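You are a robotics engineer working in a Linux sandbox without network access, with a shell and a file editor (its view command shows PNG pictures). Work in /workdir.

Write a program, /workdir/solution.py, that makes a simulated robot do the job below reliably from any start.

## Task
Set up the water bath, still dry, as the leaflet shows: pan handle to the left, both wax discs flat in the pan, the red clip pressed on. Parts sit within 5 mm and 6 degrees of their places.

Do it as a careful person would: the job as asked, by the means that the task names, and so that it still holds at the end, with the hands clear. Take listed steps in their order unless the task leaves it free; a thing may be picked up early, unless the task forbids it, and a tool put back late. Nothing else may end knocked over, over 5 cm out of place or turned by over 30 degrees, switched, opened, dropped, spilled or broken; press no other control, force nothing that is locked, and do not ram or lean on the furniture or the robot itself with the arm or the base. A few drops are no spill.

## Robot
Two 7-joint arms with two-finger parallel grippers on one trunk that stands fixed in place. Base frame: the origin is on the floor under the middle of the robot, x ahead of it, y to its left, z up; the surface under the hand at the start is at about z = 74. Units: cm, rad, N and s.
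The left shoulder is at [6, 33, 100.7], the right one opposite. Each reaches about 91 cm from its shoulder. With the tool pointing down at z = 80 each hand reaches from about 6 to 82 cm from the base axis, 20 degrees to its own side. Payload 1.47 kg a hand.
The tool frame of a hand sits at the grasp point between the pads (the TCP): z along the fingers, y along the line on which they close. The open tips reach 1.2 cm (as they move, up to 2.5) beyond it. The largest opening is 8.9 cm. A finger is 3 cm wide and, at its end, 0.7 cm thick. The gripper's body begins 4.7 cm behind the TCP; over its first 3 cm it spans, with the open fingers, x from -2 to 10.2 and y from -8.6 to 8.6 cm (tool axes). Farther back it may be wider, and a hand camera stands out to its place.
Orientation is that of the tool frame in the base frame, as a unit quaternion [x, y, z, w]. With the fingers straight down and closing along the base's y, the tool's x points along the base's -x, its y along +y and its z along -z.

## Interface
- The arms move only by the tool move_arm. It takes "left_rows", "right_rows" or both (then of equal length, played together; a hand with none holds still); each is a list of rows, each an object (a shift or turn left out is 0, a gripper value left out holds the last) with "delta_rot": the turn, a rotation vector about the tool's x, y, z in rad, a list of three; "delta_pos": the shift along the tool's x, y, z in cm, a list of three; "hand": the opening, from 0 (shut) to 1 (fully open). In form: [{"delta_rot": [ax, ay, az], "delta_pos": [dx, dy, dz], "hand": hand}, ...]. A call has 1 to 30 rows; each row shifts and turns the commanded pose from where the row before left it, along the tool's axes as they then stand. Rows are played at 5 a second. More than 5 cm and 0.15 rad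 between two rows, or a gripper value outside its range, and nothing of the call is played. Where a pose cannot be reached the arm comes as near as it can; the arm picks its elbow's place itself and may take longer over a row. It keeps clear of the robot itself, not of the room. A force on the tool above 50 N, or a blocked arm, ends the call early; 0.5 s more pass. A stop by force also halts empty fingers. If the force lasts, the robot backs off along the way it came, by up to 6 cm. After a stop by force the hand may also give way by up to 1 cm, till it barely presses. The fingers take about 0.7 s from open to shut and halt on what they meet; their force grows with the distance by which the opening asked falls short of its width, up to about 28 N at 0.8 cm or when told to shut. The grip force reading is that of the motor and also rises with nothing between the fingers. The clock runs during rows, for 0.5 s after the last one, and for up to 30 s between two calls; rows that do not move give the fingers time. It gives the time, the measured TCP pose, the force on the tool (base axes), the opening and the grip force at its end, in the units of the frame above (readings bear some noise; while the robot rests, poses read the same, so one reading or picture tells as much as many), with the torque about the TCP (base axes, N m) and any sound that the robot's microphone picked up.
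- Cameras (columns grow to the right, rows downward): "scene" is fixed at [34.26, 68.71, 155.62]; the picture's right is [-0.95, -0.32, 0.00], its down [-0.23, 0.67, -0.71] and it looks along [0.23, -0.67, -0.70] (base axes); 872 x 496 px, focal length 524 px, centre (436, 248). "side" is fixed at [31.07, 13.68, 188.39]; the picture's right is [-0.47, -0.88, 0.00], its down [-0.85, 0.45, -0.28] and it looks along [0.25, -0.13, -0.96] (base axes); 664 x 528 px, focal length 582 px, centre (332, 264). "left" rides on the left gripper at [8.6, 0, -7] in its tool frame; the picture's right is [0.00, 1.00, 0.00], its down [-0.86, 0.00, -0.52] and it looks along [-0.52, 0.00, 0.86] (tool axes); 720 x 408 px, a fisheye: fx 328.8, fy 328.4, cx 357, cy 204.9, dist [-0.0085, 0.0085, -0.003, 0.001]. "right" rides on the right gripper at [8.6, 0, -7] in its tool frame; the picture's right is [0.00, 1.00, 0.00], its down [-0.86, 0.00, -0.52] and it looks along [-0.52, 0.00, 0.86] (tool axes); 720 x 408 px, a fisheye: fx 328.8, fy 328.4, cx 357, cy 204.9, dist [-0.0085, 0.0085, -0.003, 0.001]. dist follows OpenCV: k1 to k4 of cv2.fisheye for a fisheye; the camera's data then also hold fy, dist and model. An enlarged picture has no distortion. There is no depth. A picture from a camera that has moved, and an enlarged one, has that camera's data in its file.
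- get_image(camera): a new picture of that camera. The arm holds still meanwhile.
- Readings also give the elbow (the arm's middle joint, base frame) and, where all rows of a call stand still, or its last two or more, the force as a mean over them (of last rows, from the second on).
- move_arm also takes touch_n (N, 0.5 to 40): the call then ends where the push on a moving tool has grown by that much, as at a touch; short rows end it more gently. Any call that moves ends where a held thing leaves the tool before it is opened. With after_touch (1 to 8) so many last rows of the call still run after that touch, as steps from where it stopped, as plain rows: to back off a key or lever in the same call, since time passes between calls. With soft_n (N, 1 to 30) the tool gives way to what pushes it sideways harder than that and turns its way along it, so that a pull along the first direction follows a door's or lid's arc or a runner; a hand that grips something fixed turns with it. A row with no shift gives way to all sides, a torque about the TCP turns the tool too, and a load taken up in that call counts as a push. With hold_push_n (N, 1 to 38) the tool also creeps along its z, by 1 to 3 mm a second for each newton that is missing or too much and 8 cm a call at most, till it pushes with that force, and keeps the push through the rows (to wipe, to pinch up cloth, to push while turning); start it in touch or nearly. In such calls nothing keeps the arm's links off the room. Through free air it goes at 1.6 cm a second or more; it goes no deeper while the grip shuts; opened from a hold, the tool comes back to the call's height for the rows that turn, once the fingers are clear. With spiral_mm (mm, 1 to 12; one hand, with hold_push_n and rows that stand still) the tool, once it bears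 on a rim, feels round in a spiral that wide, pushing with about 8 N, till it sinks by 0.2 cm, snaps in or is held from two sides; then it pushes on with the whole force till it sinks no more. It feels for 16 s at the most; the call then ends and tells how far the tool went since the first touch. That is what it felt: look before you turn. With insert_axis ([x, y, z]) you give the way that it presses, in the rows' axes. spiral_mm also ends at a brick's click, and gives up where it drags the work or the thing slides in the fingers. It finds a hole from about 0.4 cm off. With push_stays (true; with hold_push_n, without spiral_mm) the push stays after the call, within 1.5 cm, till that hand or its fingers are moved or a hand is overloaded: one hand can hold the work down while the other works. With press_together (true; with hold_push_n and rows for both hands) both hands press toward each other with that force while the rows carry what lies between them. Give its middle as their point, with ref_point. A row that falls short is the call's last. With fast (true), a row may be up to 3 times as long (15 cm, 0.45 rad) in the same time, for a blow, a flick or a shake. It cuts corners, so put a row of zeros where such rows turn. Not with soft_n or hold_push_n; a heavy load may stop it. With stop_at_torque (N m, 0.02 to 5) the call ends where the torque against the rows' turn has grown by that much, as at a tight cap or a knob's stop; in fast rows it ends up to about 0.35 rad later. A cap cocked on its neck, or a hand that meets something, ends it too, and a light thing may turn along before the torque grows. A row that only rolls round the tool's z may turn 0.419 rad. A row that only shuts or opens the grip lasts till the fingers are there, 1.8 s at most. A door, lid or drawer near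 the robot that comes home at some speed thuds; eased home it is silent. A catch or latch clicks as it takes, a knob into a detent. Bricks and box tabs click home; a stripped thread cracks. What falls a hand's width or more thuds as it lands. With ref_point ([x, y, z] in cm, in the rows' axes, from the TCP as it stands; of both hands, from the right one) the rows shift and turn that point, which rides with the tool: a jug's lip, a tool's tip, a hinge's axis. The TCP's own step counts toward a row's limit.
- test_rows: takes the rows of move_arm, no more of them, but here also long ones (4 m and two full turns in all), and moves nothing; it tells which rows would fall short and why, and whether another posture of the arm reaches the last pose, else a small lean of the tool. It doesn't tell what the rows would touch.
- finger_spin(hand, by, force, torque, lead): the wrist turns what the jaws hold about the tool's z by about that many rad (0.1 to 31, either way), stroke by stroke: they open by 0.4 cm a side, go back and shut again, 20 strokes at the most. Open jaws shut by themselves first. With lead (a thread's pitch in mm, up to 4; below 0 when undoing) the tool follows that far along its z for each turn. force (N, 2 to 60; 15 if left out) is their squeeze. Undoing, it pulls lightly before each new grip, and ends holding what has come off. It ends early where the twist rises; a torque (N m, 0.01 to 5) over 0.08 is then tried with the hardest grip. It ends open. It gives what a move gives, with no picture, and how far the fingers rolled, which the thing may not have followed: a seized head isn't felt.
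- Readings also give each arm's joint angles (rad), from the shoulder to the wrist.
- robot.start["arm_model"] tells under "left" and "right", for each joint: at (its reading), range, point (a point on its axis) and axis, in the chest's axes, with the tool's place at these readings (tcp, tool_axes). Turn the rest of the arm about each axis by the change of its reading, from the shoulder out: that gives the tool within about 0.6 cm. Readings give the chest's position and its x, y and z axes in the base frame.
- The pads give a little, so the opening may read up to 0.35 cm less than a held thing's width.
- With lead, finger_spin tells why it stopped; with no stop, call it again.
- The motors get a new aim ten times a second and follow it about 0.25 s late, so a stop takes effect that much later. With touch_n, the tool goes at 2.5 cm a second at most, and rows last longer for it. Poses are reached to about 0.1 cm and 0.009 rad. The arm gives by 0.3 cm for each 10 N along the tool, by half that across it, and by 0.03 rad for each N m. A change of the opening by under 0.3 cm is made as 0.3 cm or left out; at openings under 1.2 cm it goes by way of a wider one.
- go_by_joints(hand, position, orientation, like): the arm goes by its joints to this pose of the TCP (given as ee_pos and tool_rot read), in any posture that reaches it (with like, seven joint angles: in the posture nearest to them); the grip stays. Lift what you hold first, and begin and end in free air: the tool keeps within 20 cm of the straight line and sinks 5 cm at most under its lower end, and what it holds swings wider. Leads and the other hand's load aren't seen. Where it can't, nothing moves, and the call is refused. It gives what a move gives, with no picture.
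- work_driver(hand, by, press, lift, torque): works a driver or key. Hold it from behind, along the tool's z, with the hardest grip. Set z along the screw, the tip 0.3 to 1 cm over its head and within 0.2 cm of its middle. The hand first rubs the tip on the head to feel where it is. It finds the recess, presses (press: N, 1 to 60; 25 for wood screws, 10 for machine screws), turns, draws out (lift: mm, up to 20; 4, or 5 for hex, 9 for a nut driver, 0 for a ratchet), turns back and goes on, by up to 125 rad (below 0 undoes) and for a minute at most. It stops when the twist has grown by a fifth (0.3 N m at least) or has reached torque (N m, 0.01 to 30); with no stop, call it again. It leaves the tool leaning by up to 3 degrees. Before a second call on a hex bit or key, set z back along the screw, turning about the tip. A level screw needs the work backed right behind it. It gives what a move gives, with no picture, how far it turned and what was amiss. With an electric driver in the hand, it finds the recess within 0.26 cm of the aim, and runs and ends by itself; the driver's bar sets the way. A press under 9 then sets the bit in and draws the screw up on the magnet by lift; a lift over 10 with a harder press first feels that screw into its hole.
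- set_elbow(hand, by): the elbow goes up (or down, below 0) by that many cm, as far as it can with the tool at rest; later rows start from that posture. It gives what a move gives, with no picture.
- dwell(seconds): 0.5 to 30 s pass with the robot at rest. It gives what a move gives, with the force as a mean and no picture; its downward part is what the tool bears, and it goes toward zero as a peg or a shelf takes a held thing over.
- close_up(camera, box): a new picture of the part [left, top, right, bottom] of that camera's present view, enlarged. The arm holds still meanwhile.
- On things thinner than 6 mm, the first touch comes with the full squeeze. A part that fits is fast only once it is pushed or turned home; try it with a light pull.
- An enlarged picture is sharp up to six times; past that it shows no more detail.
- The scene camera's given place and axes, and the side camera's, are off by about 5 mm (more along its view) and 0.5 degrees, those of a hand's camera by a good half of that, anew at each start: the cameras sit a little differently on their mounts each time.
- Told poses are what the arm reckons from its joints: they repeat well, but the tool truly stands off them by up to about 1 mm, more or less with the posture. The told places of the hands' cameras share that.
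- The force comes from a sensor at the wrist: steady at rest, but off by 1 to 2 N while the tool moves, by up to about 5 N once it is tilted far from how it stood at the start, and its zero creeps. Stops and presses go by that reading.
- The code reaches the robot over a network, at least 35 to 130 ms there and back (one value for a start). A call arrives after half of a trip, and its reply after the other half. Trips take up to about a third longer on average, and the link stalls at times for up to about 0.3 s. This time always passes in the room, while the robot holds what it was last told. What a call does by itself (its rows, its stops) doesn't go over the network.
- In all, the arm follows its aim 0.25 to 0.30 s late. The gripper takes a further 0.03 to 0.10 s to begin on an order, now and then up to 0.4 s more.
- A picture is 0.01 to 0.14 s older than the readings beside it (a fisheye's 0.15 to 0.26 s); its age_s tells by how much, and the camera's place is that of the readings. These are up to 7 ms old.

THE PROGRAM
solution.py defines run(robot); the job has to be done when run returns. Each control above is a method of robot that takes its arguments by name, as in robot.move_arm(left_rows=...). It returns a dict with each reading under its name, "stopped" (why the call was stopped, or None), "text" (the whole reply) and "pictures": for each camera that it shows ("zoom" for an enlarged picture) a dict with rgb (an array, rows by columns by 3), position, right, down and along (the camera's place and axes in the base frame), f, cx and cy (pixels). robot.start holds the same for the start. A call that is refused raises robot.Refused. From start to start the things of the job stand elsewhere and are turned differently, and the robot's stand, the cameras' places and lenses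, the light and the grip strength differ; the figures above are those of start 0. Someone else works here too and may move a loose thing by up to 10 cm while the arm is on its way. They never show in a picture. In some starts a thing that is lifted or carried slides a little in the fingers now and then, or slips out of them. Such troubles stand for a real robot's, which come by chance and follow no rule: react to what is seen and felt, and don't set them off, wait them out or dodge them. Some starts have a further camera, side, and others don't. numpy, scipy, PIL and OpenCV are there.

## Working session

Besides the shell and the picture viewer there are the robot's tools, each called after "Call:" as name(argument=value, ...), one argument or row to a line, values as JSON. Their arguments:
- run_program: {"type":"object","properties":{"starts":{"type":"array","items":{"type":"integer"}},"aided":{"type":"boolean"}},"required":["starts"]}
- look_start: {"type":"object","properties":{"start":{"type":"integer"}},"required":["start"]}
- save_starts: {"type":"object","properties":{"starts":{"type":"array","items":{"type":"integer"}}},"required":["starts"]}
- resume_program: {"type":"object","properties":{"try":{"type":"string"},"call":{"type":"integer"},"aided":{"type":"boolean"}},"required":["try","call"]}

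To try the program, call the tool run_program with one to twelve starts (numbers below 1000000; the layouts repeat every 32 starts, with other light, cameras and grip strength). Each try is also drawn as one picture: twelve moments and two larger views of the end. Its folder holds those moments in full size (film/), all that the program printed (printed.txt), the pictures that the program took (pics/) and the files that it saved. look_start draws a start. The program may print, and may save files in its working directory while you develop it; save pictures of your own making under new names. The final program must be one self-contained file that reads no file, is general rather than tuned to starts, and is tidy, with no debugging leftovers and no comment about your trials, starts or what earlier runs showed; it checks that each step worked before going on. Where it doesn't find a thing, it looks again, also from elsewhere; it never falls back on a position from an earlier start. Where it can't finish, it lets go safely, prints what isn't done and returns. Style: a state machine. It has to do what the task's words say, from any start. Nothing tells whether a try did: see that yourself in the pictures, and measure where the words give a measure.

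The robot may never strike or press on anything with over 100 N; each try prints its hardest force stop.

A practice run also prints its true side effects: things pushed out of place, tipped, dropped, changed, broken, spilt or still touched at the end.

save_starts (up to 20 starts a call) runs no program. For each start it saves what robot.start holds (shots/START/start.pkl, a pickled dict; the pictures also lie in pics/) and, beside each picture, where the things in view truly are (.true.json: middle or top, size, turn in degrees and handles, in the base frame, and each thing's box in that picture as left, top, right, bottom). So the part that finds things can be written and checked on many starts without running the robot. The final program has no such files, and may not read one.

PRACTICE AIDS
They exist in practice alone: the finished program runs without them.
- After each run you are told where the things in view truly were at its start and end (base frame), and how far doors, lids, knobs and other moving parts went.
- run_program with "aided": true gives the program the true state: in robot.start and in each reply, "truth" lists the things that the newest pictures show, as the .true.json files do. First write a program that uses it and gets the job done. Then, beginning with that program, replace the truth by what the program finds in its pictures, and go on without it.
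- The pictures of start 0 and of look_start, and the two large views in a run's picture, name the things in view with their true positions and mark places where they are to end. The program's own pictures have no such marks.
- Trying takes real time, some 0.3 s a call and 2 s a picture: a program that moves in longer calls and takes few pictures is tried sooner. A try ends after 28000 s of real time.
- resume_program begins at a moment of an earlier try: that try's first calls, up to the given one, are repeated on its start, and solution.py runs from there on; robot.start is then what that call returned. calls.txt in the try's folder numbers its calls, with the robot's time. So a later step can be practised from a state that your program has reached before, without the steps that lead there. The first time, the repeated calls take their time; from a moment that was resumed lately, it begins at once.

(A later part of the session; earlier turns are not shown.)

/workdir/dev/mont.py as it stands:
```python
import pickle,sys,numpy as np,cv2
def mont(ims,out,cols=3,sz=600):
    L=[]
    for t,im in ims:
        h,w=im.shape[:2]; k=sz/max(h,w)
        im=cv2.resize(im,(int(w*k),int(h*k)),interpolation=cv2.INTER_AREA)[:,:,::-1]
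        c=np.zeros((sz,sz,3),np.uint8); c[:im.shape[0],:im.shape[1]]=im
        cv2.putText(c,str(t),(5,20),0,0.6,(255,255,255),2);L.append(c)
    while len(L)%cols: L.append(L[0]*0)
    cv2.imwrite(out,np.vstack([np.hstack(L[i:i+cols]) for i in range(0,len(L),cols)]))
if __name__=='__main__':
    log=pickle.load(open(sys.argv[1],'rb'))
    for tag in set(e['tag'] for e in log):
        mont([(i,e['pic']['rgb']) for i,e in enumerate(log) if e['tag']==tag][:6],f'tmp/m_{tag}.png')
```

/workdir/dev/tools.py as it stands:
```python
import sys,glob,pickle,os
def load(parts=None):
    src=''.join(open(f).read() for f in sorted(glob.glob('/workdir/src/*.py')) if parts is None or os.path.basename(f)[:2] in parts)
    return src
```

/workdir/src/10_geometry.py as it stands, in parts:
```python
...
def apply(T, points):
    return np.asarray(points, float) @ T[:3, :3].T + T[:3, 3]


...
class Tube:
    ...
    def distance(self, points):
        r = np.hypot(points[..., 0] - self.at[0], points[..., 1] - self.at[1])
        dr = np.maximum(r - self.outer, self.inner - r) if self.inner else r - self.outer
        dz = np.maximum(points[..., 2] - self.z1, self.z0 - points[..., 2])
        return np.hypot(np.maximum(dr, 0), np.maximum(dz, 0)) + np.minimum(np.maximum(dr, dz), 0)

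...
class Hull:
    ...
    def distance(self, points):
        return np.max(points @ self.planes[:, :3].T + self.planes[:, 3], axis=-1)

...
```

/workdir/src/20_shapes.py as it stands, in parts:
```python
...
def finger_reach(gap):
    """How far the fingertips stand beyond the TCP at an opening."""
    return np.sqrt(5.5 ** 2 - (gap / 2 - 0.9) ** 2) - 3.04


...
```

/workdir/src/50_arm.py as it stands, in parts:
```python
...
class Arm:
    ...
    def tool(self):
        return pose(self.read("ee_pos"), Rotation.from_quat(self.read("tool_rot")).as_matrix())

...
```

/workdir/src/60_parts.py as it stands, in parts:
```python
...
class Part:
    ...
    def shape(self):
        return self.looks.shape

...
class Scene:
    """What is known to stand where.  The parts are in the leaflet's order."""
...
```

```bash
cd /workdir && cat src/70_planner.py
```

```text
# ---------------------------------------------------------------------------------------------
# Planning
# ---------------------------------------------------------------------------------------------

LEAST_ROOM, TRAVEL_ROOM, STANDOFF_ROOM = 0.15, 1.5, 2.0
TRAVEL_HEIGHT, LIFT = 4.0, 4.5
HEADROOM = Shape([Tube(0, 0.2, 1, 16)])


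@dataclass
class Hold:
    """A hand on a part that lies at `place`.  Opened to `gap`, the hand comes and goes along
    the shift `standoff`."""
    arm: Arm
    grasp: Grasp
    place: np.ndarray
    gap: float
    standoff: np.ndarray
    cost: float

    @property
    def tool(self):
        return self.place @ self.grasp.tool


def reach_costs(arm, tools, rise):
    """The strain of taking each tool pose and of rising from it; infinite out of reach."""
    costs = np.full(len(tools), np.inf)
    slant = angle_between(tools[:, :3, 2], -EZ)
    index = np.flatnonzero(slant < 80 * DEG)
    if len(index):
        low, low_reached = arm.chain.solve(tools[index])
        high, high_reached = arm.chain.solve(tools[index] + pose(rise * EZ) - np.eye(4), low)
        strain = np.maximum(arm.chain.strain(low), arm.chain.strain(high)) + 0.8 * slant[index] ** 3
        costs[index] = np.where(low_reached & high_reached, strain, np.inf)
    return costs


class Site:
    """The ways for an arm to hold a part at one of some poses, of which lower ones are better.
    With a `hover`, the part is put there from that high above; with none, it is taken away."""

    def __init__(self, arm, shape, grasps, places, things, ground, hover=None):
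        self.arm, self.shape, self.grasps, self.places = arm, shape, grasps, np.array(places)
        self.things, self.ground, self.hover = things, ground, hover
        self.openings = (0.7, 1.6) if hover else (1.6, 0.8)
        self._costs, self._holds = {}, {}

    def bar(self, indices):
        self._costs.update((index, np.array([np.inf])) for index in indices)

    def least_costs(self, indices):
        """Lower bounds for the costs of some grasps."""
        fresh = [index for index in indices if index not in self._costs]
        if fresh:
            tools = self.places @ np.array([self.grasps[index].tool for index in fresh])[:, None]
            costs = reach_costs(self.arm, tools.reshape(-1, 4, 4), self.hover or LIFT)
            heights = self.places[:, 2, 3] - self.places[:, 2, 3].min()
            self._costs.update(zip(fresh, costs.reshape(len(fresh), -1) + heights))
        return np.array([self._costs[index].min() for index in indices])

    def hold(self, index):
        """The best hold with one of the grasps, or None."""
        if index not in self._holds:
            self.least_costs([index])
            best, costs = None, self._costs[index]
            for k in np.argsort(costs):
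                if costs[k] >= (best.cost - 0.3 if best else np.inf):
                    break
                hold = self._try(self.grasps[index], self.places[k], costs[k])
                if hold and (best is None or hold.cost < best.cost):
                    best = hold
            self._holds[index], self._costs[index] = best, np.array([best.cost if best else np.inf])
        return self._holds[index]

    def _try(self, grasp, place, cost):
        tool, shut = place @ grasp.tool, hand_shape(grasp.width)
        if clearance(shut, tool, self.ground, 1) < 0.1 or any(
                clearance(shut, shifted(tool, up * EZ), self.things, 1) < LEAST_ROOM
                for up in np.arange(0, self.hover or 1, 1.5)):
            return None
        sunk = 0.0 if self.hover else clearance(self.shape, place, self.things, 0)
        ways = [-tool[:3, 2], unit(EZ - tool[2, 1] * tool[:3, 1])]
        if sunk < -0.3 and tilt(place) < 15 * DEG:
            ways = [place[:3, 2]]
        elif angle_between(*ways) < 5 * DEG:
            ways.pop()
        best = None
        for extra, way in itertools.product(self.openings, ways):
            gap = min(grasp.width + extra, FULL_GAP)
            room, length = self._way_out(hand_shape(gap), tool, way, place, sunk)
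            total = cost + 3 * max(0.4 * self.openings[0] - room, 0) + 0.2 * (extra > self.openings[0])
            if room >= LEAST_ROOM and (best is None or total < best.cost) \
                    and self.arm.chain.solve([shifted(tool, length * way)])[1][0]:
                best = Hold(self.arm, grasp, place, gap, length * way, total)
            if best and room >= 0.4 * extra:
                break
        return best

    def _way_out(self, hand, tool, way, place, sunk):
        """The least room of the open hand along a way, and how far it must go to be clear.  A part
        that is taken along may be as much `sunk` into its stand as it is at first."""
        things, least = self.things + [(self.shape, place)], np.inf
        for length in (0, 1, 2, 3, 4.5, 6, 7.5, 9, 10.5, 12, 14, 16, 18):
            room = clearance(hand, shifted(tool, length * way), things, STANDOFF_ROOM)
            least, clear = min(least, room), room >= STANDOFF_ROOM
            if length and not self.hover and least >= LEAST_ROOM:
                carried = clearance(self.shape, shifted(place, length * way), self.things, TRAVEL_ROOM)
                if carried < sunk - 0.2:
                    break
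                clear = clear and carried >= TRAVEL_ROOM and length * way[2] > TRAVEL_HEIGHT + 0.2
            if clear or least < LEAST_ROOM:
                return least, length
        return 0.0, 0.0


def best_move(sources, targets, limit=np.inf):
    """The cheapest pair of holds, with one arm and one grasp, from some sites to others."""
    options = []
    for source, target in zip(sources, targets):
        indices = np.arange(len(source.grasps))
        bounds = source.least_costs(indices) + [grasp.cost for grasp in source.grasps]
        indices = indices[np.isfinite(bounds)]
        options += [(bound, index, source, target)
                    for index, bound in zip(indices, bounds[indices] + target.least_costs(indices))]
    best = None
    for bound, index, source, target in sorted(options, key=lambda option: option[0]):
        if bound >= limit:
            break
        pick = source.hold(index)
        put = pick and target.hold(index)
        if put and pick.grasp.cost + pick.cost + put.cost < limit:
            best = Move(pick, put)
            limit = best.cost - 0.2
    return best


@dataclass
class Move:
    pick: Hold
    put: Hold

    @property
    def cost(self):
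        return self.pick.grasp.cost + self.pick.cost + self.put.cost


class Planner:
    """Chooses how a part gets to its seat: at once, or by way of a free spot on the board."""

    def __init__(self, scene, arms, part, grasps=None):
        self.scene, self.arms, self.part, self.grasps = scene, arms, part, grasps or part.grasps
        self.now, self.then = scene.things(part), scene.things_at_turn(part)
        self.sources = self.sites([part.pose], self.now)
        self.seats = self.seat_sites(part.alike(scene.seat(part)))

    def seat_sites(self, seats):
        sites = self.sites([shifted(T, fall * EZ) for T in seats for fall in self.part.falls],
                           self.then, self.part.hover)
        for site in sites:
            site.bar([index for index, grasp in enumerate(self.grasps) if not grasp.seats])
        return sites

    def sites(self, places, things, hover=None):
        return [Site(arm, self.part.shape, self.grasps, places, things, self.scene.ground(), hover)
                for arm in self.arms]

    def direct(self, limit=np.inf):
        """The move to the seat, once it is the part's turn."""
        return best_move(self.sites([self.part.pose], self.then), self.seats, limit)

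    def hold_in_place(self):
        """A hold on the part that leaves it where it is, or None."""
        sites = self.sites([self.part.pose], self.now, 1.0)
        move = best_move(sites, sites)
        return move and move.pick

    def free_spots(self, stance):
        """Groups of poses on the board in which the part would lie clear of all else, best first."""
        shape, warmer = self.part.shape, self.scene.warmer.pose
        spots = []
        for x, y in itertools.product(range(-32, 33, 4), range(-13, 12, 4)):
            places, rooms = [], []
            for yaw in yaws(8):
                R = turn(yaw * EZ) @ stance
                T = pose((x, y, 0) - R @ shape.centre * [1, 1, 0] - (shape.outline @ R[2]).min() * EZ, R)
                if np.all(BOARD.solids[0].distance(apply(T, shape.outline) * [1, 1, 0] - EZ) < 0):
                    places.append(warmer @ T)
                    rooms.append(clearance(shape, places[-1], self.now + self.then, 7))
            places = [T for T, room in zip(places, rooms) if room > 1.5]
            if places:
                way = separation(places[0], self.part.pose)[0]
                spots.append((0.05 * way + 0.06 * abs(x) - np.sum(rooms) / 8, places))
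        return [places for _, places in sorted(spots, key=lambda spot: spot[0])]

    def by_spot(self, limit, stance=None, targets=None):
        """A move to a spot from which the seat, or other targets, can be reached, for less than
        `limit` in all."""
        stance = self.part.looks.stances[0] if stance is None else stance
        best = None
        for tried, places in enumerate(self.free_spots(stance)[:20]):
            for place in places:
                first = best_move(self.sources, self.sites(self.part.alike(place), self.now, LIFT), limit)
                second = first and best_move(self.sites([place], self.then), targets or self.seats, limit - first.cost)
                if second:
                    best, limit = first, first.cost + second.cost
            if best and tried >= 1:
                break
        return best

    def detour(self):
        """A move to a spot from which the part can go on, with the part as nearly righted as can be."""
        stances = [self.part.looks.stances[0]]
        if angle_between(self.part.pose[2, :3], stances[0][2]) > 20 * DEG:
            stances += [*self.part.halfway, self.part.pose[:3, :3]]
        better = []
        for stance in stances:
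            move = self.by_spot(np.inf, stance, better and self.sites(better, self.now, LIFT))
            if move:
                return move
            better += [T for places in self.free_spots(stance)[:4] for T in places]
        return None

    def slides(self):
        """The level shifts over which the part can slide without meeting a thing or falling."""
        part, under = self.part, self.now + self.scene.ground()
        foot = part.top - (np.ptp(part.outline(1)[:, 2]) + 0.5) * EZ
        least = min(clearance(part.shape, shifted(part.pose, 0.5 * EZ), self.now, 1), 0.3) - 0.1
        for way in ring_points(12):
            for shift in np.outer(np.arange(0.7, 13, 0.7), way):
                if clearance(part.shape, shifted(part.pose, shift + 0.5 * EZ), self.now, 1) < least or all(
                        shape.gap_to(apply(inverse(T), [foot + shift]), 1) > 0.3 for shape, T in under):
                    break
                yield shift

    def drag(self):
        """Fingertips on top of the part, before and after they draw it to more room; or None."""
        part = self.part

        def worth(shift):
            return clearance(HEADROOM, pose(part.top + shift), self.now, 9) - 0.15 * np.linalg.norm(shift)

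        tips = [Grasp(inverse(part.pose) @ shifted(tip.tool, part.top), 0, tip.cost) for tip in TOP_TOUCHES]
        planner = Planner(self.scene, self.arms, part, tips)
        sources, least = planner.sites([part.pose], self.now, 1.0), worth(np.zeros(3)) + 0.2
        for shift in sorted(self.slides(), key=worth, reverse=True)[:24]:
            move = worth(shift) > least and best_move(sources, planner.sites([shifted(part.pose, shift)], self.now, 1.0))
            if move and all(clearance(hand_shape(0), shifted(move.pick.tool, share * shift), self.now, 1) > LEAST_ROOM
                            for share in np.linspace(0, 1, 8)):
                return move
        return None


class NoWay(Trouble):
    """A hand cannot be taken to where it is wanted."""


def route(arm, target, bodies, scene, things):
    """Tool poses that lead to a target.  The straight way is raised and drawn towards the shoulder,
    as far as reach and the things in the way ask; if that won't do, the tool is also leant.
    `bodies` are the (shape, pose) pairs that ride with the tool."""
    first, last = arm.chain.solve([arm.aim, target])[0]
    first[6] = arm.joints[6] + wrap(first[6] - arm.joints[6])
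    count = int(max(separation(arm.aim, target)[0] / 3, np.abs(last - first).max() / 0.13)) + 2
    line = arm.chain.forward(np.linspace(first, last, count))[0]
    line[:, :3, 3] = np.linspace(arm.aim[:3, 3], target[:3, 3], count)
    line[0], line[-1] = arm.aim, target
    inward = unit((arm.chain.points[0] - line[count // 2, :3, 3]) * [1, 1, 0])
    grid = np.tile(line[:, None, None], (1, 16, 5, 1, 1))
    grid[..., :3, 3] += 1.5 * np.arange(16)[:, None, None] * EZ + 2.5 * np.arange(5)[:, None] * inward
    seeds = np.tile(np.linspace(first, last, count)[:, None, None], (1, 16, 5, 1))
    reached = np.zeros(grid.shape[:3], bool)
    reached[[0, -1], 0, 0] = True
    for _ in range(6):
        reached[~reached] = arm.chain.solve(grid[~reached], seeds[~reached])[1]
        path = shortest_path(grid, reached, bodies, things, scene.board_level + TRAVEL_HEIGHT)
        if path or reached.all():
            break
        grid[~reached, :3, :3] = turn(5 * DEG * np.cross(EZ, inward)) @ grid[~reached, :3, :3]
    if not path:
        raise NoWay(f"the {arm.side} hand finds no free way")
    return path


def shortest_path(grid, reached, bodies, things, floor):
    """The poses from the first to the last of a grid's lowest line, or None.  Where there is
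    little room, or under the `floor`, the path only goes straight up or down."""
    start, goal = (0, 0, 0), (len(grid) - 1, 0, 0)

    @lru_cache(maxsize=None)
    def room(node):
        return min(clearance(shape, grid[node] @ T, things, TRAVEL_ROOM) for shape, T in bodies)

    def roomy(node):
        lowest = min(apply(grid[node] @ T, shape.outline)[:, 2].min() for shape, T in bodies)
        return lowest > floor and room(node) >= TRAVEL_ROOM

    def length(a, b):
        return np.linalg.norm(np.subtract(a, b) * [3, 1.5, 3.5])

    queue, done = [(0.0, 0.0, [start])], set()
    while queue:
        _, cost, path = heapq.heappop(queue)
        node = path[-1]
        sideways = len(path) > 1 and node[::2] != path[-2][::2]
        if node in done or (sideways and not roomy(node)) \
                or room(node) < min(LEAST_ROOM, room(start) - 0.1, room(goal) - 0.1):
            continue
        if node == goal:
            return [grid[step] for step in path[1:]]
        done.add(node)
        steps = itertools.product((0, 1), (-1, 0, 1), (-1, 0, 1)) if roomy(node) else ((0, -1, 0), (0, 1, 0))
        for step in steps:
            ahead = tuple(int(k) for k in np.add(node, step))
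            if min(ahead) >= 0 and np.all(np.less(ahead, reached.shape)) and reached[ahead] and ahead not in done:
                further = cost + length(node, ahead)
                heapq.heappush(queue, (further + 1.2 * length(ahead, goal), further, path + [ahead]))
    return None


def vantages(arm, shape, T, things, ground, attitudes, room):
    """Two tool poses, with some `room` about the hand, from which its camera sees much of a
    thing from different sides; or none.  `attitudes` are the outward yaws and the leans to try."""
    centre, tools, costs = apply(T, shape.centre), [], []
    for further, yaw, lean in itertools.product((0, 6, 14), *attitudes):
        R = tool_down(yaw * arm.outward * DEG, lean * DEG)
        eye = centre - (15 + 1.3 * shape.radius + further) * R @ CAMERA_MOUNT[:3, 2]
        tools.append(camera_over(eye, R))
        costs.append(0.06 * further)
    tools = np.array(tools)
    costs += reach_costs(arm, tools, 1.5)
    eyes, joints = (tools @ CAMERA_MOUNT)[:, :3, 3], arm.chain.solve(tools)[0]
    for k in np.flatnonzero(np.isfinite(costs)):
        if clearance(hand_shape(FULL_GAP), tools[k], things + ground + [(shape, T)], room) < room:
            costs[k] = np.inf
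        else:
            edges = apply(T, shape.edges[facing_edges(shape, apply(inverse(T), eyes[k])), :3])
            costs[k] += 5 * np.mean(~in_sight(edges, eyes[k], things + [(fingers_shape(FULL_GAP), tools[k])]))
    apart = angle_between(eyes[:, None] - centre, eyes[None] - centre)
    pairs = ((costs + 0.15 * np.linalg.norm(joints - arm.joints, axis=1))[:, None] + costs[None]
             + 0.15 * np.linalg.norm(joints[:, None] - joints[None], axis=2)
             + 6 * np.maximum(40 * DEG - apart, 0))
    return [tools[k] for k in np.unravel_index(pairs.argmin(), pairs.shape) if np.isfinite(pairs.min())]
```

```bash
cd /workdir && awk '/DROP clip/{f=1} f' runs/042_start64/dev.txt | cut -c1-175 | head -70; ls runs/042_start64/*.jpg | tail -12
```

```text
  * DROP clip [13. -6. 13.]
  !! Trouble('the right arm let it fall') [(array([ 0.3 ,  0.22, -0.07,  1.94,  0.02,  0.99, -0.98]), array([ 56.39, -20.81,  91.03]))]
#362 t644 w775 cpu68 RECOVER clip
#364 t647 w777 cpu68 SURVEY clip
  leaf True cal [(np.True_, array([-0.02,  0.36, -0.18,  0.09, -0.28, -0.13])), (np.True_, array([ 0.06,  0.04, -0.3 ,  0.05,  0.04, -0.38]))] []
#383 t673 w808 cpu74 REVIEW clip
  #390 inspect collar 0.82 [0.83 0.81] 332 d [ 0.03  0.04  0.13  0.   -0.   -0.  ] at [62.84 -6.76 86.47] tilt 0.0 hd 90.1
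  #397 inspect pan 0.78 [0.79 0.77] 977 d [-0.02  0.1   0.09  0.   -0.   -0.14] at [62.83 -6.67 83.16] tilt 0.0 hd -90.0
  #404 inspect upper wax disc 0.88 [0.88 0.88] 240 d [ 0.01  0.09 -0.03 -0.   -0.   -0.  ] at [63.02 -6.86 85.18] tilt 0.0 hd -0.0
#404 t703 w837 cpu77 CHOOSE clip
#404 t703 w837 cpu77 CHECK clip
  #411 inspect clip 0.8 [0.77 0.82] 407 d [ 0.02 -0.01  0.01 -2.09 -1.38  0.61] at [ 54.96 -18.51  76.53] tilt 90.0 hd -129.6
#411 t721 w852 cpu78 PLAN clip
#411 t721 w859 cpu82 DRAG clip
   #415 move_arm stop: stopped in row 6 (right hand): touch [] [-0.5  0.5  0.1]
#419 t738 w878 cpu83 CHECK clip
  #425 inspect clip 0.82 [0.83 0.81] 420 d [-1.39  0.    0.01  0.03 -0.3  -5.2 ] at [ 54.96 -18.51  76.54] tilt 90.2 hd -134.8
#425 t748 w890 cpu85 PLAN clip
#425 t748 w894 cpu88 DRAG clip
   #428 move_arm stop: stopped in row 7 (right hand): touch [] [-0.5  0.4  0.1]
#432 t767 w915 cpu89 CHECK clip
  #438 inspect clip 0.8 [0.82 0.79] 413 d [-0.71 -0.01 -0.03  0.04 -0.06 -0.15] at [ 54.95 -18.52  76.51] tilt 90.2 hd -135.0
#438 t779 w927 cpu89 PLAN clip
#438 t779 w932 cpu93 DRAG clip
   #441 move_arm stop: stopped in row 6 (right hand): touch [] [-0.8  0.3  1. ]
#445 t797 w953 cpu94 CHECK clip
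  #451 inspect clip 0.81 [0.82 0.79] 413 d [-0.68 -0.02  0.03 -0.02  0.09 -0.01] at [ 54.97 -18.53  76.54] tilt 90.2 hd -135.0
#451 t809 w963 cpu94 PLAN clip
#451 t809 w968 cpu98 DRAG clip
   #454 move_arm stop: stopped in row 6 (right hand): touch [] [-0.6  0.3  0.4]
#458 t827 w989 cpu99 CHECK clip
  #464 inspect clip 0.81 [0.83 0.79] 413 d [-0.71  0.01  0.02 -0.09  0.01  0.05] at [ 54.96 -18.53  76.56] tilt 90.2 hd -135.0
#464 t840 w1001 cpu99 PLAN clip
  plan False 3.0 r w3.28 g4.9 c0.7 sl30 at[ 55.35 -18.92  79.62] cam-45 -> r w3.28 g4.0 c0.1 sl30 at[ 49.87 -29.21  79.48] cam90
#464 t840 w1005 cpu103 PICK clip
  #467 glance clip 0.87 [0.87] 167 d [-0.01  0.1   0.   -0.   -0.    0.35] at [ 54.95 -18.42  76.56] tilt 90.2 hd -134.6
  !! Lost('the fingers missed the clip') [(array([ 0.26,  0.6 , -0.25,  1.57,  0.52,  1.4 ,  0.61]), array([ 57.45, -20.92,  84.83]))]
#473 t859 w1018 cpu103 RECOVER clip
#474 t861 w1019 cpu103 SURVEY clip
  leaf True cal [(np.True_, array([-0.02,  0.36, -0.18,  0.09, -0.28, -0.13])), (np.True_, array([ 0.06,  0.04, -0.3 ,  0.05,  0.04, -0.38]))] []
#495 t888 w1046 cpu106 REVIEW clip
  #503 inspect collar 0.81 [0.8  0.83] 330 d [ 0.   -0.01 -0.01 -0.   -0.   -0.06] at [62.84 -6.77 86.47] tilt 0.0 hd 90.0
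  #510 inspect pan 0.78 [0.79 0.78] 976 d [0.02 0.   0.03 0.   0.   0.03] at [62.86 -6.66 83.2 ] tilt 0.0 hd -90.0
  #517 inspect upper wax disc 0.8 [0.82 0.79] 239 d [ 0.02  0.02  0.06  0.   -0.    0.  ] at [63.03 -6.84 85.25] tilt 0.0 hd -0.0
#517 t916 w1071 cpu109 CHOOSE clip
#517 t916 w1072 cpu109 CHECK clip
  #524 inspect clip 0.78 [0.77 0.78] 378 d [ 0.08  0.07  0.02  0.1  -2.45  1.08] at [ 55.23 -18.2   76.4 ] tilt 90.2 hd -132.9
#524 t935 w1085 cpu110 PLAN clip
#524 t935 w1088 cpu113 DRAG clip
   #527 move_arm stop: stopped in row 6 (right hand): touch [] [-0.6  0.7  0.7]
#531 t953 w1108 cpu113 CHECK clip
  #537 inspect clip 0.79 [0.78 0.8 ] 360 d [-0.59  0.32  0.06 -0.22 -0.24  0.12] at [ 55.24 -18.23  76.46] tilt 90.6 hd -132.8
#537 t966 w1119 cpu115 PLAN clip
#537 t966 w1122 cpu118 DRAG clip
  !! Trouble('the clip cannot be grasped where it lies') [(array([-0.13,  0.28,  0.3 ,  2.12,  0.34,  0.74, -1.66]), array([ 55.08, -19.77,  84.48]))]
#537 t966 w1123 cpu119 RECOVER clip
#538 t973 w1127 cpu119 SURVEY clip
  leaf True cal [(np.True_, array([-0.02,  0.36, -0.18,  0.09, -0.28, -0.13])), (np.True_, array([ 0.06,  0.04, -0.3 ,  0.05,  0.04, -0.38]))] []
#558 t1000 w1150 cpu121 REVIEW clip
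  #566 inspect collar 0.83 [0.81 0.86] 330 d [ 0.    0.    0.01 -0.    0.    0.07] at [62.85 -6.77 86.48] tilt 0.0 hd 90.1
  #573 inspect pan 0.8 [0.81 0.79] 977 d [-0.01 -0.01 -0.01 -0.   -0.   -0.02] at [62.84 -6.67 83.18] tilt 0.0 hd -90.0
  #580 inspect upper wax disc 0.87 [0.87 0.87] 240 d [-0.03 -0.01 -0.01 -0.    0.   -0.  ] at [63.   -6.85 85.24] tilt 0.0 hd -0.0
#580 t1030 w1175 cpu124 CHOOSE clip
#580 t1030 w1175 cpu124 CHECK clip
  #588 inspect clip 0.74 [0.75 0.74] 378 d [ 0.06  0.04  0.07 -0.12 -2.24  0.76] at [ 55.22 -18.23  76.44] tilt 90.2 hd -133.0
#588 t1048 w1188 cpu125 PLAN clip
#588 t1048 w1193 cpu128 DRAG clip
   #591 move_arm stop: stopped in row 7 (right hand): touch [] [-0.7  1.   0.7]
#595 t1066 w1214 cpu128 CHECK clip
  #601 inspect clip 0.79 [0.79 0.79] 360 d [-0.61  0.36 -0.01 -0.11 -0.05  0.08] at [ 55.22 -18.22  76.44] tilt 90.3 hd -132.9
runs/042_start64/v517_insp_upper.jpg
runs/042_start64/v524_insp_clip.jpg
runs/042_start64/v537_insp_clip.jpg
runs/042_start64/v566_insp_colla.jpg
runs/042_start64/v573_insp_pan.jpg
runs/042_start64/v580_insp_upper.jpg
runs/042_start64/v588_insp_clip.jpg
runs/042_start64/v601_insp_clip.jpg
runs/042_start64/v614_insp_clip.jpg
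runs/042_start64/v627_insp_clip.jpg
runs/042_start64/v640_insp_clip.jpg
runs/042_start64/v653_insp_clip.jpg
```

```bash
cd /workdir && python3 -c "
import cv2,numpy as np
r='runs/042_start64/'
ims=[cv2.imread(r+n) for n in ('v411_insp_clip.jpg','v425_insp_clip.jpg','v524_insp_clip.jpg')]
cv2.imwrite('tmp/a.jpg',np.vstack(ims))"; grep -A1 -E "^(41[2-9]|42[6-9]|43[0-2]|46[6-9]|47[0-3]) " runs/042_start64/joints.txt | awk '{ if ($1=="miss") print; else print $1,$2,$3,$4,$5,"gap",$20,"F",$21,$22,$23}'; sed -n '412,419p;465,473p' runs/042_start64/calls.txt
```

```text
412 right 54.08 -17.89 83.64 gap 0.0 F -0.5 0.2 0.4
   miss [-0.01 -0.08  0.04] [ 0.    0.16 -0.16]
414 right 54.15 -17.79 80.61 gap 0.0 F -0.5 0.5 0.1
   miss [0.06 0.02 0.01] [0.   0.16 0.  ]
415 right 54.16 -17.76 80.1 gap 0.0 F -0.5 0.5 0.1
416 right 55.57 -17.74 80.38 gap 0.0 F -0.5 -0.4 3.2
   miss [0.01 0.02 0.28] [-0.   -0.   -0.16]
417 right 55.56 -17.72 80.96 gap 0.0 F -0.6 0.4 -0.1
   miss [0.   0.04 0.06] [0. 0. 0.]
419 right 55.43 -17.86 85.18 gap 0.0 F -0.7 0.4 -0.1
   miss [-0.06 -0.05  0.08] [ 0.08 -0.41 -0.16]
--     gap  F   
426 right 54.16 -17.73 85.08 gap 0.0 F -0.5 0.5 0.0
   miss [-0.    0.   -0.03] [-0.11 -0.23  0.11]
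427 right 54.13 -17.78 80.6 gap 0.0 F -0.5 0.5 0.2
   miss [-0.03 -0.05 -0.01] [-0.23 -0.11  0.23]
428 right 54.18 -17.76 80.11 gap 0.0 F -0.5 0.4 0.1
429 right 54.76 -17.68 80.1 gap 0.0 F -2.2 1.3 2.3
   miss [-0.12  0.08 -0.01] [ 0.11  0.34 -0.  ]
430 right 54.88 -17.76 80.79 gap 0.0 F -0.8 0.4 -0.1
   miss [ 0.    0.   -0.12] [-0.    0.23 -0.  ]
432 right 54.85 -17.73 85.19 gap 0.0 F -0.6 0.6 -0.2
   miss [-0.01  0.    0.08] [ 0.23  0.   -0.11]
--     gap  F   
468 right 57.45 -20.91 84.88 gap 4.88 F -0.4 0.6 -0.4
   miss [0.   0.01 0.05] [ 0.3   0.08 -0.23]
469 right 55.58 -18.97 80.37 gap 4.88 F -0.2 0.9 -0.4
   miss [-0.04  0.12  0.06] [ 0.11  0.13 -0.03]
470 right 55.33 -18.8 79.71 gap 4.88 F -0.2 0.7 -0.5
   miss [-0.01  0.01  0.09] [ 0.04  0.04 -0.14]
471 right 55.33 -18.79 79.71 gap 2.27 F -0.5 0.6 -0.4
472 right 55.33 -18.79 79.71 gap 4.88 F -0.3 0.7 -0.3
473 right 57.41 -20.87 84.89 gap 4.88 F -0.4 0.8 -0.7
   miss [-0.04  0.05  0.06] [ 0.04  0.04 -0.14]
412 727.1 s move_arm
413 728.0 s set_elbow
414 729.9 s move_arm
415 731.8 s move_arm
416 733.9 s move_arm
417 734.9 s move_arm
418 735.9 s dwell
419 737.5 s move_arm
465 848.4 s move_arm
466 849.4 s dwell
467 849.5 s close_up
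468 850.3 s move_arm
469 853.5 s move_arm
470 855.5 s move_arm
471 856.7 s move_arm
472 857.6 s move_arm
473 858.6 s move_arm
```

View /workdir/tmp/a.jpg

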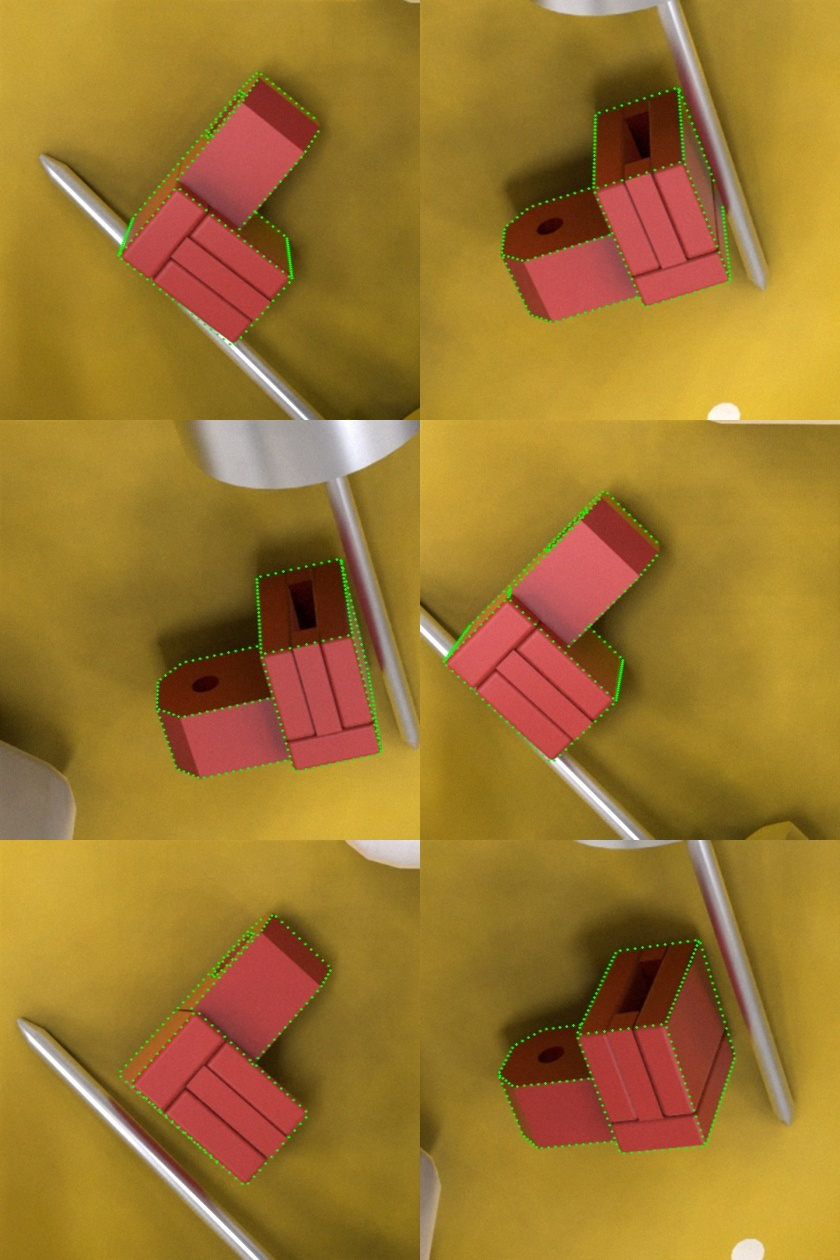

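```bash
cd /workdir && sed -n 60,295p src/10_geometry.py
```

```text
    """T shifted by step[:3] and turned by step[3:] about a point."""
    R = turn(step[3:])
    return pose(about + step[:3] + R @ (T[:3, 3] - about), R @ T[:3, :3])


def blend(a, b, share):
    return pose(a[:3, 3] + share * (b[:3, 3] - a[:3, 3]),
                a[:3, :3] @ turn(share * rotvec(a[:3, :3].T @ b[:3, :3])))


def separation(a, b):
    """The distance and the angle between two poses."""
    return np.linalg.norm(a[:3, 3] - b[:3, 3]), np.linalg.norm(rotvec(a[:3, :3].T @ b[:3, :3]))


def heading(T):
    return np.arctan2(T[1, 0], T[0, 0])


def tilt(T):
    return angle_between(T[:3, 2], EZ)


def levelled(T, centre):
    """T turned about a point of its own frame till its z stands upright."""
    return nudged(T, np.concatenate([np.zeros(3), rotvec(turn_onto(T[:3, 2], EZ))]), apply(T, centre))


def ring_points(count):
    a = np.arange(count) * 2 * np.pi / count
    return np.stack([np.cos(a), np.sin(a), 0 * a], axis=1)


def edge_rows(points, tangent, face_a, face_b, crease):
    """Edge samples as rows: point, tangent, the normals of both faces, and whether the edge
    shows where it is no outline."""
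    columns = [np.broadcast_to(c, np.shape(points)) for c in (points, tangent, face_a, face_b)]
    return np.hstack(columns + [np.full((len(points), 1), float(crease))])


def line_points(a, b, spacing):
    count = max(1, int(np.linalg.norm(b - a) / spacing + 0.37))
    return a + np.outer((np.arange(count) + 0.5) / count, b - a)


class Tube:
    """A hollow or full cylinder along z.  `rims` names the circles that show as edges: outer
    (o) or inner (i), top (t) or bottom (b)."""

    def __init__(self, inner, outer, z0, z1, at=(0, 0), rims="ot ob it ib", sides=True):
        self.inner, self.outer, self.z0, self.z1 = inner, outer, z0, z1
        self.at = np.array([at[0], at[1], 0.0])
        self.rims, self.sides = rims.split(), sides

    def edges(self, spacing):
        rows = []
        for rim in self.rims:
            radius, side = (self.outer, 1) if rim[0] == "o" else (self.inner, -1)
            z, face = (self.z1, EZ) if rim[1] == "t" else (self.z0, -EZ)
            if radius > 0:
                out = ring_points(max(12, int(2 * np.pi * radius / spacing + 0.37)))
                rows.append(edge_rows(self.at + radius * out + z * EZ, np.cross(EZ, out),
                                      face, side * out, True))
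        if self.sides:
            half = turn(EZ * np.pi / 64)
            for out in ring_points(64):
                foot = self.at + self.outer * out
                line = line_points(foot + self.z0 * EZ, foot + self.z1 * EZ, spacing)
                rows.append(edge_rows(line, EZ, half @ out, half.T @ out, False))
        return rows

    def distance(self, points):
        r = np.hypot(points[..., 0] - self.at[0], points[..., 1] - self.at[1])
        dr = np.maximum(r - self.outer, self.inner - r) if self.inner else r - self.outer
        dz = np.maximum(points[..., 2] - self.z1, self.z0 - points[..., 2])
        return np.hypot(np.maximum(dr, 0), np.maximum(dz, 0)) + np.minimum(np.maximum(dr, dz), 0)

    def blocks(self, points, eye, grow):
        """Which of the lines from the points to the eye pass through the solid."""
        start, way = points - self.at, eye - points
        dz = np.where(np.abs(way[:, 2]) < 1e-9, 1e-9, way[:, 2])
        ta, tb = (self.z0 - grow - start[:, 2]) / dz, (self.z1 + grow - start[:, 2]) / dz
        a = np.sum(way[:, :2] ** 2, axis=1) + 1e-12
        mid = -np.sum(way[:, :2] * start[:, :2], axis=1) / a
        miss = np.sum((start[:, :2] + mid[:, None] * way[:, :2]) ** 2, axis=1)
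        half = np.sqrt(np.maximum((self.outer + grow) ** 2 - miss, 0) / a)
        near = np.maximum(np.maximum(np.minimum(ta, tb), mid - half), 0)
        far = np.minimum(np.minimum(np.maximum(ta, tb), mid + half), 1)
        if not self.inner:
            return near < far
        half = np.sqrt(np.maximum((self.inner - grow) ** 2 - miss, 0) / a)
        return (near < far) & ((near < mid - half) | (far > mid + half))

    def outline(self):
        ring = self.at + self.outer * ring_points(24)
        return np.vstack([ring + self.z0 * EZ, ring + self.z1 * EZ])

    def skin(self, spacing):
        spacing = min(spacing, 0.8)
        levels = np.linspace(self.z0, self.z1, int((self.z1 - self.z0) / spacing) + 2)
        radii = np.linspace(self.inner, self.outer, int((self.outer - self.inner) / spacing) + 2)
        circles = [(self.outer, z) for z in levels]
        circles += [(r, z) for r in radii[:-1] for z in (self.z0, self.z1)]
        return np.vstack([self.at + r * ring_points(int(2 * np.pi * r / spacing) + 4) + z * EZ
                          for r, z in circles])


class Hull:
    """The convex hull of some corners.  `shows` is "all", "outline" or "none"."""

    def __init__(self, corners, shows="all"):
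        self.hull = ConvexHull(np.asarray(corners, float))
        self.planes = np.unique(np.round(self.hull.equations, 6), axis=0)
        self.shows = shows

    def _lines(self):
        hull = self.hull
        for i, (triangle, neighbours) in enumerate(zip(hull.simplices, hull.neighbors)):
            for k, j in enumerate(neighbours):
                na, nb = hull.equations[i, :3], hull.equations[j, :3]
                if i < j and na @ nb < 0.9999:
                    ends = sorted(np.delete(triangle, k))
                    yield ends, na, nb

    def edges(self, spacing):
        rows = []
        if self.shows != "none":
            for ends, na, nb in sorted(self._lines(), key=lambda line: line[0]):
                a, b = self.hull.points[ends]
                if np.linalg.norm(b - a) > spacing / 2:
                    rows.append(edge_rows(line_points(a, b, spacing), unit(b - a), na, nb,
                                          self.shows == "all" and na @ nb < 0.6))
        return rows

    def distance(self, points):
        return np.max(points @ self.planes[:, :3].T + self.planes[:, 3], axis=-1)

    def blocks(self, points, eye, grow):
        height = points @ self.planes[:, :3].T + self.planes[:, 3] - grow
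        rate = (eye - points) @ self.planes[:, :3].T
        t = -height / np.where(np.abs(rate) < 1e-9, 1e-9, rate)
        leaving = rate > -1e-9
        near = np.maximum(np.where(leaving, 0, t).max(axis=1), 0)
        far = np.minimum(np.where(leaving, t, 1).min(axis=1), 1)
        return near < far

    def outline(self):
        return self.hull.points[self.hull.vertices]

    def skin(self, spacing):
        points = [self.outline()]
        points += [line_points(*self.hull.points[ends], spacing) for ends, _, _ in self._lines()]
        for a, b, c in self.hull.points[self.hull.simplices]:
            n = int(np.sqrt(np.linalg.norm(np.cross(b - a, c - a))) / spacing) + 1
            points += [[a + (b - a) * i / n + (c - a) * j / n]
                       for i in range(1, n) for j in range(1, n - i + 1)]
        return np.vstack(points)


def box_corners(x, y, z):
    return np.array(list(itertools.product(x, y, z)), float)


def box(x, y, z, shows="all", bevel=0.0, yaw=0.0):
    """A box between pairs of limits, its edges cut back by `bevel`, turned about z."""
    if bevel:
        limits = np.sort([x, y, z], axis=1)
        inset = limits + [bevel, -bevel]
        corners = np.vstack([box_corners(*[limits[k] if k == axis else inset[k] for k in range(3)])
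                             for axis in range(3)])
    else:
        corners = box_corners(x, y, z)
    return Hull(corners @ turn(EZ * yaw).T, shows)


def prism(outline, z0, z1, shows="all"):
    return Hull([(x, y, z) for x, y in outline for z in (z0, z1)], shows)


def both(value):
    return -value, value


class Shape:
    """A rigid thing: solids in its own frame, with samples of its edges and of its skin.
    `marks` add edges but no matter."""

    def __init__(self, solids, spacing=0.4, marks=()):
        self.solids, self.spacing, self.marks = list(solids), spacing, list(marks)
        outlines = [solid.outline() for solid in self.solids]
        self.bounds = [(o.min(axis=0), o.max(axis=0)) for o in outlines]
        self.outline = np.vstack(outlines)
        self.centre = (self.outline.min(axis=0) + self.outline.max(axis=0)) / 2
        self.radius = np.linalg.norm(self.outline - self.centre, axis=1).max()

    @cached_property
    def edges(self):
        return np.vstack([rows for solid in self.solids + self.marks
                          for rows in solid.edges(self.spacing)])

    @cached_property
    def skin(self):
        return np.vstack([solid.skin(np.clip(np.linalg.norm(high - low) / 12, 0.4, 2.5))
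                          for solid, (low, high) in zip(self.solids, self.bounds)])

    def gap_to(self, points, most):
        """The least distance from the points to the shape, up to `most`."""
        points = points[np.sum((points - self.centre) ** 2, axis=1) < (self.radius + most) ** 2]
        for solid, (low, high) in zip(self.solids, self.bounds):
            near = points[np.all((points > low - abs(most)) & (points < high + abs(most)), axis=1)]
            if len(near):
                most = min(most, solid.distance(near).min())
        return most

    def blocks(self, points, eye, grow):
        way = eye - points
        along = np.sum((self.centre - points) * way, axis=1) / np.sum(way ** 2, axis=1)
        nearest = points + np.clip(along, 0, 1)[:, None] * way
        near = np.linalg.norm(nearest - self.centre, axis=1) < self.radius + grow
        hidden = np.zeros(len(points), bool)
        if near.any():
            hidden[near] = np.any([s.blocks(points[near], eye, grow) for s in self.solids], axis=0)
        return hidden


def clearance(shape, T, things, most):
    """The least distance, up to `most`, between a shape at pose T and (shape, pose) pairs."""
    centre, least = apply(T, shape.centre), most
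    for other, place in things:
        if np.linalg.norm(apply(place, other.centre) - centre) < shape.radius + other.radius + least:
            relative = inverse(place) @ T
            gap = other.gap_to(apply(relative, shape.skin), max(least, 1.0))
            if gap < 1.0 and other.radius < 20:
                gap = shape.gap_to(apply(inverse(relative), other.skin), gap)
            least = min(least, gap)
    return least
```

```bash
cd /workdir && cat > dev/pads.py <<'EOF'
import sys; sys.path.insert(0,'/workdir/dev')
from lib import *
def contact(shape,g):
    tip=finger_reach(g.width); x,d=np.meshgrid(np.arange(-1.45,1.46,.1),np.arange(.12,3.8,.1)); out=[]
    for s in (1,-1):
        P=np.column_stack([x.ravel(),np.full(x.size,s*g.width/2),tip-d.ravel()]); Q=apply(g.tool,P)
        dist=np.min([so.distance(Q) for so in shape.solids],axis=0); out.append(dist<.12)
    return out[0].sum()*.01,out[1].sum()*.01,(out[0]&out[1]).sum()*.01
if __name__=='__main__':
  sc=Scene()
  for p in sc.parts:
    seen={}
    for i,g in enumerate(p.grasps):
        a=contact(p.shape,g); k=(g.width,round(g.cost,2),g.seats,round(min(a[:2]),2),round(max(a[:2]),2),round(a[2],2))
        seen.setdefault(k,[]).append(i)
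    print(p.name,len(p.grasps))
    for k,v in seen.items():
        if k[3]<.35 or k[5]<.2: print('   ',k,v[:4],len(v),'dir',p.grasps[v[0]].tool[:3,2].round(2))
EOF
python3 dev/pads.py
```

```text
pot 240
trivet 174
    (1.73, 0.5, True, np.float64(0.54), np.float64(2.78), np.float64(0.0)) [42, 43, 48, 49] 30 dir [ 0.  0. -1.]
    (1.73, 0.7, True, np.float64(0.4), np.float64(2.31), np.float64(0.0)) [44, 45, 46, 47] 60 dir [ 0.15 -0.09 -0.98]
collar 240
    (3.49, 0.0, True, np.float64(0.0), np.float64(1.12), np.float64(0.0)) [0, 1, 10, 11] 48 dir [ 0.  0. -1.]
    (3.49, 0.16, True, np.float64(0.0), np.float64(1.28), np.float64(0.0)) [2, 3, 4, 5] 96 dir [ 0.   -0.14 -0.99]
    (3.49, 0.32, True, np.float64(0.0), np.float64(0.98), np.float64(0.0)) [6, 7, 8, 9] 96 dir [ 0.   -0.28 -0.96]
pan 382
    (0.6, 0.0, True, np.float64(1.88), np.float64(4.6), np.float64(0.0)) [0, 1] 2 dir [-0.08  0.   -1.  ]
    (0.6, 0.3, True, np.float64(1.63), np.float64(5.19), np.float64(0.0)) [2, 3, 4, 5] 4 dir [-0.08 -0.26 -0.96]
    (0.6, 0.6, True, np.float64(1.9), np.float64(4.91), np.float64(0.0)) [6, 7, 8, 9] 4 dir [-0.07 -0.5  -0.86]
    (0.6, 0.9, True, np.float64(1.94), np.float64(3.91), np.float64(0.0)) [10, 11, 12, 13] 4 dir [-0.05 -0.71 -0.7 ]
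    (0.6, 0.9, True, np.float64(1.78), np.float64(1.94), np.float64(0.14)) [24, 25, 334, 335] 4 dir [ 0.13 -0.7  -0.7 ]
    (0.6, 0.0, True, np.float64(1.16), np.float64(1.88), np.float64(0.0)) [28, 29, 42, 43] 36 dir [-0.07 -0.04 -1.  ]
    (0.6, 0.3, True, np.float64(1.06), np.float64(1.63), np.float64(0.0)) [30, 31, 44, 45] 68 dir [ 0.06 -0.26 -0.96]
    (0.6, 0.3, True, np.float64(1.33), np.float64(1.8), np.float64(0.13)) [32, 33, 310, 311] 4 dir [-0.19  0.19 -0.96]
    (0.6, 0.6, True, np.float64(0.92), np.float64(1.9), np.float64(0.0)) [34, 35, 48, 49] 64 dir [ 0.19 -0.47 -0.86]
    (0.6, 0.9, True, np.float64(0.89), np.float64(1.94), np.float64(0.0)) [38, 39, 52, 53] 60 dir [ 0.31 -0.64 -0.7 ]
    (0.6, 0.9, True, np.float64(0.89), np.float64(2.11), np.float64(0.0)) [54, 55, 304, 305] 4 dir [-0.54  0.46 -0.7 ]
    (0.6, 0.6, True, np.float64(1.09), np.float64(1.93), np.float64(0.17)) [146, 147, 204, 205] 4 dir [ 0.31  0.4  -0.86]
    (0.6, 0.3, True, np.float64(1.49), np.float64(1.63), np.float64(0.15)) [158, 159, 184, 185] 4 dir [ 0.01 -0.27 -0.96]
    (0.6, 0.6, True, np.float64(1.33), np.float64(1.9), np.float64(0.15)) [162, 163, 188, 189] 4 dir [-0.06 -0.5  -0.86]
    (0.6, 0.9, True, np.float64(1.3), np.float64(1.94), np.float64(0.13)) [166, 167, 192, 193] 4 dir [-0.13 -0.7  -0.7 ]
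    (0.6, 0.0, True, np.float64(1.74), np.float64(1.88), np.float64(0.0)) [168, 169] 2 dir [ 0.08 -0.   -1.  ]
    (0.6, 0.3, True, np.float64(1.63), np.float64(1.73), np.float64(0.0)) [170, 171, 172, 173] 4 dir [ 0.08  0.26 -0.96]
    (0.6, 0.6, True, np.float64(1.59), np.float64(1.9), np.float64(0.0)) [174, 175, 176, 177] 4 dir [ 0.07  0.5  -0.86]
    (0.6, 0.9, True, np.float64(1.54), np.float64(1.94), np.float64(0.0)) [178, 179, 180, 181] 4 dir [ 0.05  0.71 -0.7 ]
lower wax disc 200
upper wax disc 200
clip 218
    (2.36, 2.6, False, np.float64(0.25), np.float64(0.25), np.float64(0.25)) [46, 47, 48, 49] 4 dir [ 0.5   0.   -0.87]
    (3.28, 1.9, False, np.float64(0.16), np.float64(0.72), np.float64(0.12)) [68, 69, 88, 89] 4 dir [ 0.    0.71 -0.71]
    (3.28, 1.9, False, np.float64(0.12), np.float64(2.34), np.float64(0.12)) [70, 71, 86, 87] 4 dir [0.   0.71 0.71]
    (3.28, 2.2, False, np.float64(0.0), np.float64(0.01), np.float64(0.0)) [72, 73, 92, 93] 4 dir [ 0.    0.5  -0.87]
    (3.28, 2.2, False, np.float64(0.0), np.float64(1.03), np.float64(0.0)) [74, 75, 90, 91] 4 dir [0.   0.5  0.87]
    (2.2, 2.2, False, np.float64(0.03), np.float64(1.93), np.float64(0.03)) [112, 113, 132, 133] 4 dir [0.87 0.5  0.  ]
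    (2.2, 2.2, False, np.float64(0.03), np.float64(0.03), np.float64(0.03)) [114, 115, 130, 131] 4 dir [-0.87  0.5   0.  ]
    (3.28, 1.6, False, np.float64(0.19), np.float64(2.96), np.float64(0.19)) [144, 145, 146, 147] 4 dir [0.   0.5  0.87]
    (3.28, 1.9, False, np.float64(0.0), np.float64(1.69), np.float64(0.0)) [148, 149, 150, 151] 4 dir [0.   0.71 0.71]
    (3.28, 2.2, False, np.float64(0.0), np.float64(0.4), np.float64(0.0)) [152, 153, 154, 155] 4 dir [0.   0.87 0.5 ]
    (3.28, 2.0, False, np.float64(0.12), np.float64(2.86), np.float64(0.12)) [156, 157] 2 dir [0. 0. 1.]
    (2.36, 2.2, False, np.float64(0.02), np.float64(0.02), np.float64(0.02)) [172, 173, 174, 175] 4 dir [-0.87  0.    0.5 ]
    (2.36, 2.2, False, np.float64(0.01), np.float64(0.01), np.float64(0.01)) [192, 193, 194, 195] 4 dir [0.5  0.   0.87]
    (2.2, 2.2, False, np.float64(0.02), np.float64(0.44), np.float64(0.02)) [212, 213, 214, 215] 4 dir [ 0.5  -0.87  0.  ]
thermometer 912
```

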